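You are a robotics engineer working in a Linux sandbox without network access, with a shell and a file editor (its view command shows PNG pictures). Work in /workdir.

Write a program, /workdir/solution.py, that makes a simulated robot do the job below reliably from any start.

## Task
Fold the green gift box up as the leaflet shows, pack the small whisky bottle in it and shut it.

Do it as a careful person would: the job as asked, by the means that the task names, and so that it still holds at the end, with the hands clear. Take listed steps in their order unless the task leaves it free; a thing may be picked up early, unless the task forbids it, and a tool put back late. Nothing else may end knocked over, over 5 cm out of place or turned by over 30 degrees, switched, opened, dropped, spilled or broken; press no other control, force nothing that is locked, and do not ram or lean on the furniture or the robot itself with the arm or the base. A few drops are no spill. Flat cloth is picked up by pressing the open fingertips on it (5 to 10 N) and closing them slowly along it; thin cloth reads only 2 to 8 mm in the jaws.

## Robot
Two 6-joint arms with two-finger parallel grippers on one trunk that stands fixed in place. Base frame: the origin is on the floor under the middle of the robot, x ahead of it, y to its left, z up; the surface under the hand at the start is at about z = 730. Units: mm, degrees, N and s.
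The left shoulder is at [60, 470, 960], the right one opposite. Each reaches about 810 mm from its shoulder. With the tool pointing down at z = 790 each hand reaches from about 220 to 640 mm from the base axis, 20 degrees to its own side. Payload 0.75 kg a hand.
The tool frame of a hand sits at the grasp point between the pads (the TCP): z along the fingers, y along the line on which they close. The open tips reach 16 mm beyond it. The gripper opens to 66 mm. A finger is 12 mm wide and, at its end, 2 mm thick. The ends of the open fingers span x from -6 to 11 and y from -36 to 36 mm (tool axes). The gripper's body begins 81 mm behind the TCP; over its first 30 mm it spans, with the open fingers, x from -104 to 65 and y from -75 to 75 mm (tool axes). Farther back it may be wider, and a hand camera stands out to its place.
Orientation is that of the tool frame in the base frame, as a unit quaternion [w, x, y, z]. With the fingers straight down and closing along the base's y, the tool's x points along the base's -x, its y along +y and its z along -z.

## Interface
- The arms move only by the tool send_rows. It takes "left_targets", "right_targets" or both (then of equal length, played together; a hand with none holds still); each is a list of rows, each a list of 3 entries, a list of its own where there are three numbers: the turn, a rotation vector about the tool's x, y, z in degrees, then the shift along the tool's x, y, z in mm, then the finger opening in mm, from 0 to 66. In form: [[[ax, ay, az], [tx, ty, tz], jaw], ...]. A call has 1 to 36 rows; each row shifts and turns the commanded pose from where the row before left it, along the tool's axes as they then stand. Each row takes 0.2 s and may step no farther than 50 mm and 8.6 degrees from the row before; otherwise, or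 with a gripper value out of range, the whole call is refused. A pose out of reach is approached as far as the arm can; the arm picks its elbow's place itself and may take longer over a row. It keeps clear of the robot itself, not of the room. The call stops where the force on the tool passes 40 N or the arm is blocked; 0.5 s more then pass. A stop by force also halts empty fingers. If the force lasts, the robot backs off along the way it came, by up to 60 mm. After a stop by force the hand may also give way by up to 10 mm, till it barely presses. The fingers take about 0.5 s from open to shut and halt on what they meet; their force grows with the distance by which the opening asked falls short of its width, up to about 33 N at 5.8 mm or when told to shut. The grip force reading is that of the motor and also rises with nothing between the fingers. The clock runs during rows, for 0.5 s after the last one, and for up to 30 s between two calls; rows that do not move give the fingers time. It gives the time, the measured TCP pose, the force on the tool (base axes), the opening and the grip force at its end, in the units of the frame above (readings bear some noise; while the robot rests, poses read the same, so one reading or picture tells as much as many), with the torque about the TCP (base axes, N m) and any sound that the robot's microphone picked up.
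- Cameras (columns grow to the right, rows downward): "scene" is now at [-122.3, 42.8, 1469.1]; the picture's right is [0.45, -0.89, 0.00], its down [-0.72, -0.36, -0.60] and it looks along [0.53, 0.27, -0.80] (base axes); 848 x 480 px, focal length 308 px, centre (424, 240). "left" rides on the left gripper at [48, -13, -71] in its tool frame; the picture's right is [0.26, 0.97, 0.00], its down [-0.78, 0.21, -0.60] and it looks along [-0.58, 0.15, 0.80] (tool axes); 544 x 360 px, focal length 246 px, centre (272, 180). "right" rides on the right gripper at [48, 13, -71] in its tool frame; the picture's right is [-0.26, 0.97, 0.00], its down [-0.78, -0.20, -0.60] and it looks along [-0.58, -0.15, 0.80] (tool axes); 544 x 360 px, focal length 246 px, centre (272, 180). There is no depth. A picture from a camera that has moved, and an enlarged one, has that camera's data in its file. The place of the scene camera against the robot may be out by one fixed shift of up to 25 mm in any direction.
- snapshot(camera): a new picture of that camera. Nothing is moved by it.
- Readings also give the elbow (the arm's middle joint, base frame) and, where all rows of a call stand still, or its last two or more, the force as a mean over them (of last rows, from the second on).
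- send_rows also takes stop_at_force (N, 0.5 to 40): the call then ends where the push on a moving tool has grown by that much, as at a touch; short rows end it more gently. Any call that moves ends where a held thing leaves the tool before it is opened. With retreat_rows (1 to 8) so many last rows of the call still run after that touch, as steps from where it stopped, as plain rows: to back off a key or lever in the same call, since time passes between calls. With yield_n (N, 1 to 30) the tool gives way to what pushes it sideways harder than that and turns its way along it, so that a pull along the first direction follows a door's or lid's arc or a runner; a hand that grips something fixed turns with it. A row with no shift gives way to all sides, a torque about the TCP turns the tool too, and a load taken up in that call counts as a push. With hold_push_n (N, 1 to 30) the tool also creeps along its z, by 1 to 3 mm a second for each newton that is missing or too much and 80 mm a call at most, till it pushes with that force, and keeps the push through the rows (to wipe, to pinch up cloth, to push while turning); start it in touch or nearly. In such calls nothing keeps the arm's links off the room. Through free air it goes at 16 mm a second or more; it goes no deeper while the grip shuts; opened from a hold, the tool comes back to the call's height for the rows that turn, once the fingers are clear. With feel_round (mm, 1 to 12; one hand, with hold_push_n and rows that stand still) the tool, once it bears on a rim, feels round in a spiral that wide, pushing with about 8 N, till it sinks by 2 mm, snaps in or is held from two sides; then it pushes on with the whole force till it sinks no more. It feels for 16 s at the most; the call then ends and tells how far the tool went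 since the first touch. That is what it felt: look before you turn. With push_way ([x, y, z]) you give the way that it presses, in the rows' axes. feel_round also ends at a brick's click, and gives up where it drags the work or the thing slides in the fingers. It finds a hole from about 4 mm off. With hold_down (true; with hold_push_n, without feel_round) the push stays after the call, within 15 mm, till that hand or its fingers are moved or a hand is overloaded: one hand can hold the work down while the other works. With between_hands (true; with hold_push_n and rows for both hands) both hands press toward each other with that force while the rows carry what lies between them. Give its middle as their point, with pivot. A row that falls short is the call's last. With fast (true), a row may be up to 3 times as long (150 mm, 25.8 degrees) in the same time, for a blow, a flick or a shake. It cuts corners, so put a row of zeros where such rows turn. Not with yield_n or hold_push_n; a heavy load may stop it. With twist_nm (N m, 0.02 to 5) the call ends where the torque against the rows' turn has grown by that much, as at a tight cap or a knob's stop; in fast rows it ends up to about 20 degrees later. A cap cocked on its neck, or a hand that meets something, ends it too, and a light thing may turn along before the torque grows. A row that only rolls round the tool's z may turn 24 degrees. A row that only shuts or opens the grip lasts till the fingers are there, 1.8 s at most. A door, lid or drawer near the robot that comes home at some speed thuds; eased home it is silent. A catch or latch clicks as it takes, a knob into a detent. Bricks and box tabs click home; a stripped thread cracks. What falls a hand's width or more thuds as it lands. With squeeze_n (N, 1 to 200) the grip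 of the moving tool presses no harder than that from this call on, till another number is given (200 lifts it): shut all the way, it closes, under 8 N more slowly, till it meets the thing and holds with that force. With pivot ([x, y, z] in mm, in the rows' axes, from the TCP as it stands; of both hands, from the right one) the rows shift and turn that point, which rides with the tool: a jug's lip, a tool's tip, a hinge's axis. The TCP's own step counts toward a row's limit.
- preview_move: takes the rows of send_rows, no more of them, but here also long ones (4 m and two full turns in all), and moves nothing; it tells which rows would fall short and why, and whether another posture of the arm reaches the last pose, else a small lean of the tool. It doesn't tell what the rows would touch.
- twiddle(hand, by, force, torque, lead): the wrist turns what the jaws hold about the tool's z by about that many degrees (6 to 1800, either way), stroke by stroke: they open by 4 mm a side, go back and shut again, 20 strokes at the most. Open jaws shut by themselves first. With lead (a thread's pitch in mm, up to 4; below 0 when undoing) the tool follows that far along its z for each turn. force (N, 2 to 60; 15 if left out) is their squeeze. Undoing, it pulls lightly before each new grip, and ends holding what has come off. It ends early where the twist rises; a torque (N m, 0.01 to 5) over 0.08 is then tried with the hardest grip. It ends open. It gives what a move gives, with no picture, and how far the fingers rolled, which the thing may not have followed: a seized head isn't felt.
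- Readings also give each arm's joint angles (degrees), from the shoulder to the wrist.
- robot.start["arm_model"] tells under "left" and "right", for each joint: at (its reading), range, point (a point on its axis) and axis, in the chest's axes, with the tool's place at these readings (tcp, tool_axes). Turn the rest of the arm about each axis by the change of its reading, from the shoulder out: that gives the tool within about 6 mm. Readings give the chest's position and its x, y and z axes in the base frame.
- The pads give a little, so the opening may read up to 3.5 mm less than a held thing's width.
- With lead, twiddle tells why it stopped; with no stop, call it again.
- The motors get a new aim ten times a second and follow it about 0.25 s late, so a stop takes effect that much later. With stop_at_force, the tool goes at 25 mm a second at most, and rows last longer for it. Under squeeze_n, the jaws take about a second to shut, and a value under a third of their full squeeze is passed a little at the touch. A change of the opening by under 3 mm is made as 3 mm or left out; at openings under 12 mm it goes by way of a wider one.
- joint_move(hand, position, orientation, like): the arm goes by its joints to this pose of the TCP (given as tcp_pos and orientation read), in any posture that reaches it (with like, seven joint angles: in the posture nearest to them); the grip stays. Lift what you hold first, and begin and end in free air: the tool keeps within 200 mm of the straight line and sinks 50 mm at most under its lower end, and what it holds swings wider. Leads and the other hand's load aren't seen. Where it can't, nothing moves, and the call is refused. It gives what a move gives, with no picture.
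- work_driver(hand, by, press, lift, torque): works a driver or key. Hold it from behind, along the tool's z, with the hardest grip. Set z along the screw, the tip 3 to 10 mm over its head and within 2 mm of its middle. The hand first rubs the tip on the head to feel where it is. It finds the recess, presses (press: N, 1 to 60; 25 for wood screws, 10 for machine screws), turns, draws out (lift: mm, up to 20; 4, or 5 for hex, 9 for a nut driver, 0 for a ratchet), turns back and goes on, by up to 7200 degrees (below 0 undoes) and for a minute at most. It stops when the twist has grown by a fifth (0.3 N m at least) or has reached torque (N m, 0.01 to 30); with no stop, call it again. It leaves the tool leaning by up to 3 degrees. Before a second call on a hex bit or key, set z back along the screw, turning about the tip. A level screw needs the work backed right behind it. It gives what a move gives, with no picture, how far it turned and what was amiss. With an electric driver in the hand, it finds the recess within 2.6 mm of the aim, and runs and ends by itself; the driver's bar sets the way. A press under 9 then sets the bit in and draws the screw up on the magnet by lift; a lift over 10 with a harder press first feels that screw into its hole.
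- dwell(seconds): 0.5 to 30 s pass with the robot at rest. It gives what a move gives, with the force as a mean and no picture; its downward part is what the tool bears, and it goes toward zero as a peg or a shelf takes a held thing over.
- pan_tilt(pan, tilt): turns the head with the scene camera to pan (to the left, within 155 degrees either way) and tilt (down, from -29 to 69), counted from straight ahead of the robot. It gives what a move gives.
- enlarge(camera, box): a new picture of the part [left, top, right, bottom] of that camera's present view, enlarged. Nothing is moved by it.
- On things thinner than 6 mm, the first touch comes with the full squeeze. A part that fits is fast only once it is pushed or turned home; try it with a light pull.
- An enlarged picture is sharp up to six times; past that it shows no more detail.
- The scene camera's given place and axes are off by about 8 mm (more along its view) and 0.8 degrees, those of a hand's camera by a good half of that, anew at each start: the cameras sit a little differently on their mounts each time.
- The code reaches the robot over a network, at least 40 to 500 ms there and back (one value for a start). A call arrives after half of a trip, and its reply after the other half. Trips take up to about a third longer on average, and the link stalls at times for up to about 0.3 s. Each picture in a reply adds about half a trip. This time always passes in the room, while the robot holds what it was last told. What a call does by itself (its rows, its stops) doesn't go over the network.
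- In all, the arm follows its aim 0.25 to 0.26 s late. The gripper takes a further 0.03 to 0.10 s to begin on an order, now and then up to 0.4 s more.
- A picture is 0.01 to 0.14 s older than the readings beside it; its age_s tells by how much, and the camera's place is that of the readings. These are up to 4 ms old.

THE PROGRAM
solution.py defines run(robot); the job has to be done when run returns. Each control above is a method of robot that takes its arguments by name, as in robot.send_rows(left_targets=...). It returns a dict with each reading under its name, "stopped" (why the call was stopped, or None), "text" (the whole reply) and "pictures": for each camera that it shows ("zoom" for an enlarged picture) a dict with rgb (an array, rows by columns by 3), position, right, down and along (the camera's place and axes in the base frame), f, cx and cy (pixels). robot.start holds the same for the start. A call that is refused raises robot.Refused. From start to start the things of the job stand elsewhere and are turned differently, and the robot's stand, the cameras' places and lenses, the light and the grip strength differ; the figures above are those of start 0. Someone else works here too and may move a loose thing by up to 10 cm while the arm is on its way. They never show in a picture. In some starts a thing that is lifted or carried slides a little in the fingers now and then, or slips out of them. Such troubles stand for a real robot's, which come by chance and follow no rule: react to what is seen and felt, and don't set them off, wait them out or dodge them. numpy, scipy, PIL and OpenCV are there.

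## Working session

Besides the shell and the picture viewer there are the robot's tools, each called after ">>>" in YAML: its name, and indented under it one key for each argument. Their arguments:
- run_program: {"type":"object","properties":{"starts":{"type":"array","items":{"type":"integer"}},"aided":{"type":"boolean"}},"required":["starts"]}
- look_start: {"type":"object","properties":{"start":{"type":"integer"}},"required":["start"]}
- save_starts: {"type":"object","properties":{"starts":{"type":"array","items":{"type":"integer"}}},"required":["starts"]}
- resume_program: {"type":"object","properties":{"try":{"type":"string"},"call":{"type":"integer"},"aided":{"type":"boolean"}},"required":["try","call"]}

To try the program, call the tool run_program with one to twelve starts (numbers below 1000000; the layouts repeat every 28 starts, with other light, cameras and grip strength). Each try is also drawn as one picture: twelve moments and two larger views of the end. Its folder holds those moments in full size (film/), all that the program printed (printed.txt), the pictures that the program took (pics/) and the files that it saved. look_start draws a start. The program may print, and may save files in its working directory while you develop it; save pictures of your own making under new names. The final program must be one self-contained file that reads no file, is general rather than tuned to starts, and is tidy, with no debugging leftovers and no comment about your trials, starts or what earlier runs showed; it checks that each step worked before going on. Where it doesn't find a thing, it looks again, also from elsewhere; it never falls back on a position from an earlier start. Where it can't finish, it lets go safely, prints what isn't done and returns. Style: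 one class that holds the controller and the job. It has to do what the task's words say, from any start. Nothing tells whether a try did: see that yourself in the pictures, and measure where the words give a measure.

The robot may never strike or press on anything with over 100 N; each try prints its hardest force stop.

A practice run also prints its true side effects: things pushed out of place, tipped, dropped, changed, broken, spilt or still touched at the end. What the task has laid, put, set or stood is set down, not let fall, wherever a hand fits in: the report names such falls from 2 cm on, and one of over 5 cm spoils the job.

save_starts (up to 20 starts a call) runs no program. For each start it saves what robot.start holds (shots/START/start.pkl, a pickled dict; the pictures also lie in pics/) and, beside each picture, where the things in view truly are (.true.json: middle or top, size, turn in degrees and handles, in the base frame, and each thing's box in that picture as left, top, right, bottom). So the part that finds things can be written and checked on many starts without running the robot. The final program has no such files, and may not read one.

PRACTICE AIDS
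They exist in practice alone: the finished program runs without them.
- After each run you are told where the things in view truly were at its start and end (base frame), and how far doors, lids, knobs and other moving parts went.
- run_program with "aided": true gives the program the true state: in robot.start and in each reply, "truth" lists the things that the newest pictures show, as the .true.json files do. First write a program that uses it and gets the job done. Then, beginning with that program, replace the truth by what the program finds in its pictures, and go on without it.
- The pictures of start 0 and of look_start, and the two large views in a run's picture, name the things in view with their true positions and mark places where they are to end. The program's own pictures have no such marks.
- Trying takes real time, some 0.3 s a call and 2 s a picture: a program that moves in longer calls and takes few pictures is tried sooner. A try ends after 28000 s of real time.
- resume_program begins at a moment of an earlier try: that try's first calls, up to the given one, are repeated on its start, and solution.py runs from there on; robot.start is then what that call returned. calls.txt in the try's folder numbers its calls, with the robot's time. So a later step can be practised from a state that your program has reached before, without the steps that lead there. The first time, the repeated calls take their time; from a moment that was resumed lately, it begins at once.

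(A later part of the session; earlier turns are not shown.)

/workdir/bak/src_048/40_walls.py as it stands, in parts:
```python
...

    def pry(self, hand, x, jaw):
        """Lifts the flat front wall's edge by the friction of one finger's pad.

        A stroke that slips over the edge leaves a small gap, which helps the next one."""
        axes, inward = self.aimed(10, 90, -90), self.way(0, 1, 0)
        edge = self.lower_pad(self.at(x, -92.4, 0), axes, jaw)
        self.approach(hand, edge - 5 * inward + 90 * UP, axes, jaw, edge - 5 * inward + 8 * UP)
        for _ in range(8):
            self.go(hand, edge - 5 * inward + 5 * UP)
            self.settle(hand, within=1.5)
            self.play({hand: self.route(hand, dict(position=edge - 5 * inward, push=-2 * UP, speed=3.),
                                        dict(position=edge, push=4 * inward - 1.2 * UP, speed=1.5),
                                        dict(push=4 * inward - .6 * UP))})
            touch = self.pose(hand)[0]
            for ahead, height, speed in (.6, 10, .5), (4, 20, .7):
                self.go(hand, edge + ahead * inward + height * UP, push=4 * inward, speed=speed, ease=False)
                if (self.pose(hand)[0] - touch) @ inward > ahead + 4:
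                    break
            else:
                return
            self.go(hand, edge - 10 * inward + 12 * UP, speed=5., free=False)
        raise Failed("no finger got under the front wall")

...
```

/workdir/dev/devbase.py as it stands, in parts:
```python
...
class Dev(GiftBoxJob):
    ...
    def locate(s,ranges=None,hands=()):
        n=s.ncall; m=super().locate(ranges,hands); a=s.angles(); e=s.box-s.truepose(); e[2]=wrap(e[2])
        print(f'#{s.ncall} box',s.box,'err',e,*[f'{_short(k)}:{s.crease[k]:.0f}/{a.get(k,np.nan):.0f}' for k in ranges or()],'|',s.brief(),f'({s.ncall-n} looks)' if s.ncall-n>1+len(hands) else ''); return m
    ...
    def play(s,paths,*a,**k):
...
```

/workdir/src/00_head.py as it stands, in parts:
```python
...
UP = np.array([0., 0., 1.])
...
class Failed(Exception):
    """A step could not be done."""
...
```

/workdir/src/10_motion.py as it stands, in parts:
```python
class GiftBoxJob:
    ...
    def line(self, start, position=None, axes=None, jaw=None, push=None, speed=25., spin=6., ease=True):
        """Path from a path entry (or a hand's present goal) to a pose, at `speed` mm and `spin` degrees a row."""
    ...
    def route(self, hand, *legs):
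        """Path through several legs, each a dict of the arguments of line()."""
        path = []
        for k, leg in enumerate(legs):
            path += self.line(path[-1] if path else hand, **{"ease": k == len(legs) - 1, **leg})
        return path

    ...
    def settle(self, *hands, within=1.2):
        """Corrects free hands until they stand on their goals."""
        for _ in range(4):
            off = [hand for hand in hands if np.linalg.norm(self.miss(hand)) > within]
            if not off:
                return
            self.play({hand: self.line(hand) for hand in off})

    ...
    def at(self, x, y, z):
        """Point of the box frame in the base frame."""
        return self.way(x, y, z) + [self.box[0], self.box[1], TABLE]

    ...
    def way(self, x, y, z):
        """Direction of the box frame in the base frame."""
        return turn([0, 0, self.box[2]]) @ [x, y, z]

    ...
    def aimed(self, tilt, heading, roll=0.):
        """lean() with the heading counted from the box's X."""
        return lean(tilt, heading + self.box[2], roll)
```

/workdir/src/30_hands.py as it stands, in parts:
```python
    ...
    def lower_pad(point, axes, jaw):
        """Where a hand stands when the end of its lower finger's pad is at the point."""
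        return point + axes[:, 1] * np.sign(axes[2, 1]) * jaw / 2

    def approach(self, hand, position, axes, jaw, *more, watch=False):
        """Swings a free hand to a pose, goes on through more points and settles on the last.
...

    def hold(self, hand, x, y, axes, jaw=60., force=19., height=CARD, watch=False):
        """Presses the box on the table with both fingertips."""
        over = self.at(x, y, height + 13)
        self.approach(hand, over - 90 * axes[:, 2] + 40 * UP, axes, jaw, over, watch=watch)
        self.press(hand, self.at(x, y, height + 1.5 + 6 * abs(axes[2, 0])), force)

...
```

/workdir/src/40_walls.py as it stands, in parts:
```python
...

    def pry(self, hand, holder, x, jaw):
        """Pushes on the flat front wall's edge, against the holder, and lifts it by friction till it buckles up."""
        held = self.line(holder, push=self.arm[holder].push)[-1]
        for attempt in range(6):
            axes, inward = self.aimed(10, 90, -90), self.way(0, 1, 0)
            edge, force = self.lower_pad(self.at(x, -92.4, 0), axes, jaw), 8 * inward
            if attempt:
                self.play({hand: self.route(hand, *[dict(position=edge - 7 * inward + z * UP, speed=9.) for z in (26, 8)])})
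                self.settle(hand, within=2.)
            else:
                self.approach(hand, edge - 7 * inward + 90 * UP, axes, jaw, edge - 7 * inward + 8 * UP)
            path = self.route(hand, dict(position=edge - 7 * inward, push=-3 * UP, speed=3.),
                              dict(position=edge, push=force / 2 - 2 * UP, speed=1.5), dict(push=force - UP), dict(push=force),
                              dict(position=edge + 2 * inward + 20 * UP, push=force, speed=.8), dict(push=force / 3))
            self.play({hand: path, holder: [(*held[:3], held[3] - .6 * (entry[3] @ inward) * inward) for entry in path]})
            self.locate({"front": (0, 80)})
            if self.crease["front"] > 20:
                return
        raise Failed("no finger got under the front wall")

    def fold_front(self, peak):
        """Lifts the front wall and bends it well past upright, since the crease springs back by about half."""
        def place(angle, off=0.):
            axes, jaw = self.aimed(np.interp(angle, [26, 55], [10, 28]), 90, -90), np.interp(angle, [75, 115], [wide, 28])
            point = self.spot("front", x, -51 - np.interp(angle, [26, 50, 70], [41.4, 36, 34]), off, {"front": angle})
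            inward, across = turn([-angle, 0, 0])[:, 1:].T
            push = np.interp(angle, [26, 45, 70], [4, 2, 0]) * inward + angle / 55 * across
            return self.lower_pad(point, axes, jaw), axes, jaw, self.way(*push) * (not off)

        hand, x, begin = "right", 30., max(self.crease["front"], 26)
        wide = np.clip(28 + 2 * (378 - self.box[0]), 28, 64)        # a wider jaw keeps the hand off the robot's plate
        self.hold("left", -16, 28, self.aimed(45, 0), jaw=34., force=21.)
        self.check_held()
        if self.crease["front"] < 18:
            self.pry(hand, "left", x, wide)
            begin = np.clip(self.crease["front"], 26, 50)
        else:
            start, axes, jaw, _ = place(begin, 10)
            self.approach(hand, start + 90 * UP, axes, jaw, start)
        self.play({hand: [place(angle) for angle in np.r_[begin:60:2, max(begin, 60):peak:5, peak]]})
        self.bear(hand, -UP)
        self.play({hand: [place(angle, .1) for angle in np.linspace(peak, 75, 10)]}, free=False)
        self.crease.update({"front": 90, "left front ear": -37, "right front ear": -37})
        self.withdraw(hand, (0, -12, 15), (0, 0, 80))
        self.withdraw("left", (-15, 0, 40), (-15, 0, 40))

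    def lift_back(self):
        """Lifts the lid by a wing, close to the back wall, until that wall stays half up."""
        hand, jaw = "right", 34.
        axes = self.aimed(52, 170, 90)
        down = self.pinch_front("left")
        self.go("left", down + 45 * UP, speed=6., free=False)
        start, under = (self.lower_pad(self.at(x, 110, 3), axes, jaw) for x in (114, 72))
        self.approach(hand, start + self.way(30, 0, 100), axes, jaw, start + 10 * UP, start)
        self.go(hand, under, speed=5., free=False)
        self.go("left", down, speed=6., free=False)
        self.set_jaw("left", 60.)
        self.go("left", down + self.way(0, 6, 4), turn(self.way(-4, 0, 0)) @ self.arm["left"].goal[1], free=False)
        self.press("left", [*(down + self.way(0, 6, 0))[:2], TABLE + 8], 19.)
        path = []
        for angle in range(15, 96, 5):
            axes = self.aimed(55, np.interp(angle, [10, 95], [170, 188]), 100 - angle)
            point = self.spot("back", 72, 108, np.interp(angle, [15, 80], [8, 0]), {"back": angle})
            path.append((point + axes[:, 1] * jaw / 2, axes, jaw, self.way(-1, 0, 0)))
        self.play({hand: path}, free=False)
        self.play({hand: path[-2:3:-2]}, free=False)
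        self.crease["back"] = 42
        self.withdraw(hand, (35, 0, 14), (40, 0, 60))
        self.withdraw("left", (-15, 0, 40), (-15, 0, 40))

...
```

```bash
cd /workdir && python3 - <<'E'
import sys; sys.path.insert(0,'dev'); from sub import sub
s=open('src/40_walls.py').read(); a=s.index('    def pry('); b=s.index('    def fold_front')
s=s[:a]+'''    def pry(self, hand, x, jaw):
        """Pushes lightly on the flat front wall's edge and lifts it by friction."""
        for attempt in range(8):
            axes, inward = self.aimed(4, 90, -90), self.way(0, 1, 0)
            edge, force = self.lower_pad(self.at(x, -92.4, 0), axes, jaw), 4 * inward
            start = edge - 5 * inward
            if attempt:
                self.play({hand: self.route(hand, *[dict(position=start + z * UP, axes=axes, speed=9.) for z in (26, 8)])})
                self.settle(hand, within=2.)
            else:
                self.approach(hand, start + 90 * UP, axes, jaw, start + 8 * UP)
            path = self.route(hand, dict(position=start, push=-2 * UP, speed=3.), dict(position=edge, push=force / 2 - 2 * UP, speed=1.5),
                              *[dict(push=part * force - down * UP) for part, down in ((.75, 2), (1, 2), (1, 1), (1, 0))])
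            path += [(edge + z * UP + z * z / 100 * inward, axes, jaw, force) for z in np.r_[.8:12:.8, 12:25:1.2]]
            self.play({hand: path + self.line(path[-1], push=force / 2)})
            self.locate({"front": (0, 80)})
            if self.crease["front"] > 18:
                return
        raise Failed("no finger got under the front wall")

'''+s[b:]
open('src/40_walls.py','w').write(s)
sub('40','''np.interp(angle, [26, 55], [10, 28]), 90, -90), np.interp(angle, [75, 115], [wide, 28])''','''np.interp(angle, [26, 55], [6, 28]), 90, -90), np.interp(angle, [75, 115], [60, 28])''',
'''        hand, x, begin = "right", 30., max(self.crease["front"], 26)
        wide = np.clip(28 + 2 * (378 - self.box[0]), 28, 64)        # a wider jaw keeps the hand off the robot's plate
''','''        hand, x, begin = "right", 26., max(self.crease["front"], 26)
''','jaw=34., force=21.)','jaw=34.)','self.pry(hand, "left", x, wide)','self.pry(hand, x, 60.)')
sub('30','jaw=60., force=19.,','jaw=60., force=18.,')
sub('40','TABLE + 8], 19.)','TABLE + 8], 17.)')
E
for r in 051_start26 051_start4; do awk '/== right wing 0/{f=1} /== lid and tuck/{f=0} f' runs/$r/log.txt | tr -s ' ' | cut -c1-150 | grep -v "set_jaw\|E \[.*left" | head -42; done
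```

```text
#358 == right wing 0
#366 go fold_wing l at [ 27.2 48.8 128. ] miss [-0.8 -2.2 -0.8] E [ 1.5 1.3 -12.6] w 0.8
#367 box [391.9 11.2 -90.1] err [ 2.8 -2.4 -0.1] | 
#369 fold_flap fold_wing rw=33 r at [ 75.1 63.1 100. ] miss [16.5 17.6 -0.8] E [-7.4 -0.4 -2.2] w 29.7
#370 fold_flap fold_wing r at [ 66.1 55.6 101. ] miss [7.5 8.3 0.2] E [-3.3 -0.2 -1.2] w 8.4
#371 fold_flap fold_wing rw=27 r at [95.3 45.8 98.2] miss [ 0.7 0.3 -2.6] E [ 0.9 -0.8 1.6] w 28.6
#374 go fold_wing l at [ 29.3 42.6 130.2] miss [ 1.3 -6.3 1.4] E [ 2.8 3. -3.4] w 0.8
#380 box [386.5 7.7 -90.8] err [ 4. -2.1 -0.4] rw:26/26 lid:-2/nan | 
#380 == right wing 1
#385 go fold_wing l at [ 28.8 48.9 129.4] miss [ 0.8 -2.1 0.6] E [ 0.6 0.8 -12.7] w 0.8
#386 box [389.7 6.9 -90.9] err [ 3. -2.3 -0.3] | 
#389 fold_flap fold_wing rw=129 r at [59.5 44.4 99.9] miss [ 0.9 -1.1 -0.9] E [-1.2 0.8 -0.3] w 30.5
#390 fold_flap fold_wing rw=163 r at [57.8 45. 99.7] miss [-0.8 -3.3 -1.1] E [-0.5 1. -0. ] w 6.7
#391 fold_flap fold_wing rw=86 r at [94.2 45.1 98.5] miss [-0.4 -0.4 -2.3] E [ 1.4 -0.8 1.7] w 28.6
#394 go fold_wing l at [ 29.1 45. 130.6] miss [ 1.9 -2.9 1.8] E [ 0.7 1.1 -2.2] w 0.8
#400 box [387.6 5.2 -91.4] err [ 4.1 -2.3 -0.4] rw:86/86 lid:-1/nan | 
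#400 == left wing 0
#408 go fold_wing lid=2 r at [-26.9 49.6 128. ] miss [ 1.1 -1.4 -0.8] E [ -1.3 1. -12.4] w 0.8
#409 box [389.9 4.7 -91.4] err [ 2.9 -2.1 -0.2] | 
#413 fold_flap fold_wing lw=57 l at [-75.9 61.7 99.4] miss [-17.3 16.2 -1.4] E [ 7.6 -0.1 -2.1] w 30.2
#414 fold_flap fold_wing lw=33 l at [-66.3 56. 99.6] miss [-7.7 8.7 -1.2] E [ 2.2 -1.2 0. ] w 8.7
#415 fold_flap fold_wing l at [-93.5 45.8 97.3] miss [ 1.1 0.3 -3.5] E [-2.9 -2. 3.2] w 28.6
#418 go fold_wing r at [-28.5 44.9 128.6] miss [-0.1 -3.9 -0.2] E [-1.8 1.7 -2.1] w 0.8
#424 box [387.7 7.6 -91.1] err [ 3.7 -1.9 -0.4] lw:34/33 lid:-0/nan | 
#424 == left wing 1
#429 go fold_wing r at [-28.4 48.7 129.5] miss [-0.4 -2.3 0.7] E [ -1.2 1.1 -13. ] w 0.8
#430 box [389.2 8.3 -91. ] err [ 3.2 -2.1 0.2] | 
#432 fold_flap fold_wing lw=129 l at [-59.8 44.9 99.7] miss [-1.2 -0.6 -1.1] E [ 1. 0.6 -0.1] w 29.7
#433 fold_flap fold_wing lw=165 l at [-57. 46.9 99.9] miss [ 1.6 -1.4 -0.9] E [-1.2 -0.4 0.9] w 7.0
#434 fold_flap fold_wing lw=86 l at [-93.6 45.4 98.6] miss [ 1. -0.1 -2.2] E [-2. -1.3 2. ] w 28.8
#437 go fold_wing r at [-28.5 46.5 130.2] miss [-1.2 -3.1 1.4] E [-1.2 1.3 -2.3] w 0.8
#443 box [388.2 9.3 -90.8] err [ 3.7 -2.2 -0.4] lw:87/86 lid:-1/nan | 
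#340 == right wing 0
#346 go fold_wing l at [ 28.3 49.1 128.1] miss [ 0.3 -1.9 -0.7] E [ 0.4 0.6 -12. ] w 0.9
#347 box [393.3 10.7 -90.7] err [-1.7 -0.8 0.1] | 
#349 fold_flap fold_wing rw=31 r at [ 74.2 61.8 100.7] miss [15.6 16.3 -0.1] E [-7.8 0.2 -2.8] w 29.9
#350 fold_flap fold_wing rw=28 r at [ 66.5 55.5 100.5] miss [ 7.9 8.2 -0.3] E [-3.8 0. -1.3] w 9.0
#351 fold_flap fold_wing rw=22 r at [96.3 46.8 97.7] miss [ 1.7 1.3 -3.1] E [ 0.6 -0.9 1.7] w 29.0
#354 go fold_wing rw=14 l at [ 30.8 42.6 130.8] miss [ 2.9 -5.7 2. ] E [ 1.3 2.1 -2.8] w 0.7
#360 box [386.8 6.1 -91.4] err [-1.2 -0.8 0.1] rw:17/14 lid:1/nan | 
#360 == right wing 1
#367 go fold_wing l at [ 27.3 49.6 128.1] miss [-0.7 -1.4 -0.7] E [ 1.1 0.9 -12.4] w 0.7
#368 box [387.5 7.2 -91.4] err [-1.9 -1.3 0.5] | 
#370 fold_flap fold_wing rw=37 r at [74.8 64.3 98.9] miss [16.2 18.8 -1.9] E [-6.6 -1.3 -1.3] w 29.3
#371 fold_flap fold_wing rw=33 r at [ 66.4 57.2 100.7] miss [ 7.8 8.9 -0.1] E [-3.6 -0.3 -1.2] w 7.7
#372 fold_flap fold_wing r at [95. 46.8 97.4] miss [ 0.4 1.3 -3.4] E [ 2.3 -1.8 2.8] w 28.6
#375 go fold_wing rw=29 l at [ 28.4 51.5 129.7] miss [-0.6 1.2 0.9] E [ 0.4 0. -1.6] w 0.7
#381 box [390.1 5.8 -91.6] err [-1.4 -0.7 0.2] rw:29/29 lid:0/nan | 
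#381 == right wing 2
#386 go fold_wing l at [ 27.7 51.2 128.9] miss [-0.3 0.2 0.1] E [ 0.2 0.1 -12.1] w 0.7
#387 box [392.4 6. -92. ] err [-1.7 -0.8 0.4] | 
#390 fold_flap fold_wing rw=129 r at [ 58.5 45.7 100.9] miss [-0.1 0.2 0.1] E [ 0.2 -0.1 0.1] w 29.7
#391 fold_flap fold_wing rw=166 r at [ 57.2 47.8 100.6] miss [-1.4 -1.5 -0.2] E [ 0.9 -0.1 0.5] w 5.6
#392 fold_flap fold_wing rw=88 r at [94.2 45.5 98. ] miss [-0.4 0. -2.8] E [ 2.1 -1.3 2.3] w 28.4
#395 go fold_wing lid=2 l at [ 27.1 51.4 128.9] miss [-0.7 2.5 0.1] E [-0.6 -0.9 -0.6] w 0.7
#401 box [394.7 5.9 -92. ] err [-1.3 -0.6 0.1] rw:93/88 lid:1/nan | 
#401 == left wing 0
#410 go fold_wing r at [-25.6 49.5 125.9] miss [ 2.4 -1.5 -2.9] E [ -1.7 1.1 -11.8] w 0.7
#411 box [395.8 2.8 -91. ] err [-1.7 -0.7 0.3] | 
#417 fold_flap fold_wing lw=120 l at [-60.8 45. 101.1] miss [-2.2 -0.5 0.3] E [ 2.7 1.7 -1.5] w 30.2
#418 fold_flap fold_wing lw=154 l at [-59.1 47.5 100.9] miss [-0.5 0.2 0.1] E [ 0.4 0.2 -0.2] w 8.3
#419 fold_flap fold_wing lw=81 l at [-94.1 45.9 99.8] miss [ 0.5 0.4 -1. ] E [-1.2 -0.9 1.1] w 29.3
#422 go fold_wing lid=-0 r at [-29. 50.9 127.6] miss [ 1.1 0.5 -1.2] E [-0.2 -0. -0.6] w 0.7
#428 box [398. 6.1 -91.9] err [-1.6 -0.9 -0.1] lw:82/81 lid:-1/nan | 
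```

```bash
cd /workdir && for r in 051_start26 051_start4; do awk '/== lid 0/{f=1} /== lid 1/{f=0} f' runs/$r/log.txt | tr -s ' ' | cut -c1-170 ; done; ls runs/051_start4/pics | tail -22 | tr '\n' ' '
```

```text
#481 == lid 0
#485 shut_lid back=92 lid=49 r at [ 0.2 -42.6 95.3] miss [0.2 3.2 0.3] E [ 0.6 -0.8 0.2] w 56.0
#486 box [383.1 6.2 -90.9] err [ 2.5 -3.4 0.1] | 
#488 go press l at [-10.5 60.3 2.2] miss [-4.5 1.3 -2.8] E [ 1.2 0.2 -7.5] w 0.0
#489 go press l at [-10.5 60.3 2.2] miss [-4.5 1.3 -2.9] E [ 0. 0. -10.] w 0.0
#490 shut_lid lw=88 lid=76 rw=88 tuck=126 r at [ 3.6 -29. 49.7] miss [ 3.6 7. -3.6] E [ 1.6 -0.2 -0.5] w 26.9
#491 go bear r at [ 3.7 -28.4 50.2] miss [ 3.7 7.6 -3. ] E [ 1.5 -0.2 1.7] w 26.6
#492 go bear r at [ 3.7 -28.5 50.8] miss [ 3.7 7.5 -2.5] E [1.3 0. 3.3] w 26.6
#493 go bear r at [ 3.7 -28.5 51.7] miss [ 3.7 7.5 -1.5] E [0.9 0.4 4.2] w 26.6
#494 shut_lid lid=90 tuck=89 r at [ -0. -52. 41.2] miss [-0. 1.7 -0.4] E [ 0.6 -0.6 -0.4] w 38.1
#502 box [382.4 10. -89. ] err [ 3.4 -2.2 -0.4] lid:92/90 tuck:87/nan | 
END OK 502 t 1056.4 {'rw': 88, 'tuck': 89, 'lid': 90, 'rbe': 89, 'back': 92, 'lw': 88, 'lbe': 89, 'ro': 89, 'rt': 87, 'ri': 92, 'lfe': 89, 'front': 89, 'li': 91, 'lt': 88
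#469 == lid 0
#473 shut_lid back=92 li=82 lt=98 lid=40 r at [ 0.5 -35.7 101.9] miss [ 0.5 10.1 6.9] E [ 0.4 -1.8 -4. ] w 56.2
#474 box [391.9 5.6 -94.4] err [-2.3 -1.3 0.1] | 
#480 go press lw=85 lid=46 l at [-10.9 59.5 1.4] miss [-4.9 0.5 -3.6] E [ 1.2 0.5 -7.3] w 0.0
#481 go press l at [-11. 59.4 1.4] miss [-5. 0.4 -3.6] E [ 0.1 0.1 -10. ] w 0.0
#482 shut_lid lw=87 lid=66 tuck=78 r at [ -8.4 -46.1 62.2] miss [ -8.4 -10.1 9. ] E [ -1.3 7.1 -11.1] w 42.8
#483 go bear lid=70 tuck=72 r at [ -8.5 -49. 56.3] miss [ -8.5 -13. 3.1] E [ 0.2 6.4 -10.4] w 44.3
#484 go bear lid=74 tuck=66 r at [ -7.9 -51.4 51. ] miss [ -7.9 -15.4 -2.2] E [ 1.3 5.9 -9.4] w 45.5
#485 go bear r at [ -7.4 -51.6 50.5] miss [ -7.4 -15.6 -2.7] E [ 1.1 6. -7.7] w 45.5
#486 go bear r at [ -7.4 -51.1 51. ] miss [ -7.4 -15.1 -2.2] E [ 1. 5.9 -6. ] w 45.4
#487 go bear r at [ -7.4 -50.7 51.7] miss [ -7.4 -14.7 -1.6] E [ 0.9 6. -4.9] w 45.2
#488 shut_lid lid=88 tuck=-3 r at [ -2.8 -69. 43.5] miss [ -2.8 -15.3 1.9] E [ -2.3 3.7 -10.7] w 38.7
#497 box [390.5 12.7 -93. ] err [-2. -1.8 0. ] lid:49/nan tuck:13/17 | tuck=17 
548_right.json 548_right.png 550_zoom.json 550_zoom.png 557_zoom.json 557_zoom.png 569_zoom.json 569_zoom.png 570_left.json 570_left.png 571_right.json 571_right.png 573_zoom.json 573_zoom.png 577_zoom.json 577_zoom.png 594_zoom.json 594_zoom.png 595_left.json 595_left.png 596_right.json 596_right.png 
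```

```bash
cd /workdir && ls && wc -l src/*
```

```text
__pycache__
bak
build.sh
dev
lf
ll
mz
pics
runs
shots
showtruth.py
solution.py
src
start0
  126 src/00_head.py
  223 src/05_vision.py
  256 src/10_motion.py
  148 src/20_looks.py
  137 src/30_hands.py
   84 src/35_bottle.py
   91 src/40_walls.py
   78 src/50_sides.py
   84 src/60_lid.py
   90 src/70_job.py
    4 src/99_run.py
 1321 total
```

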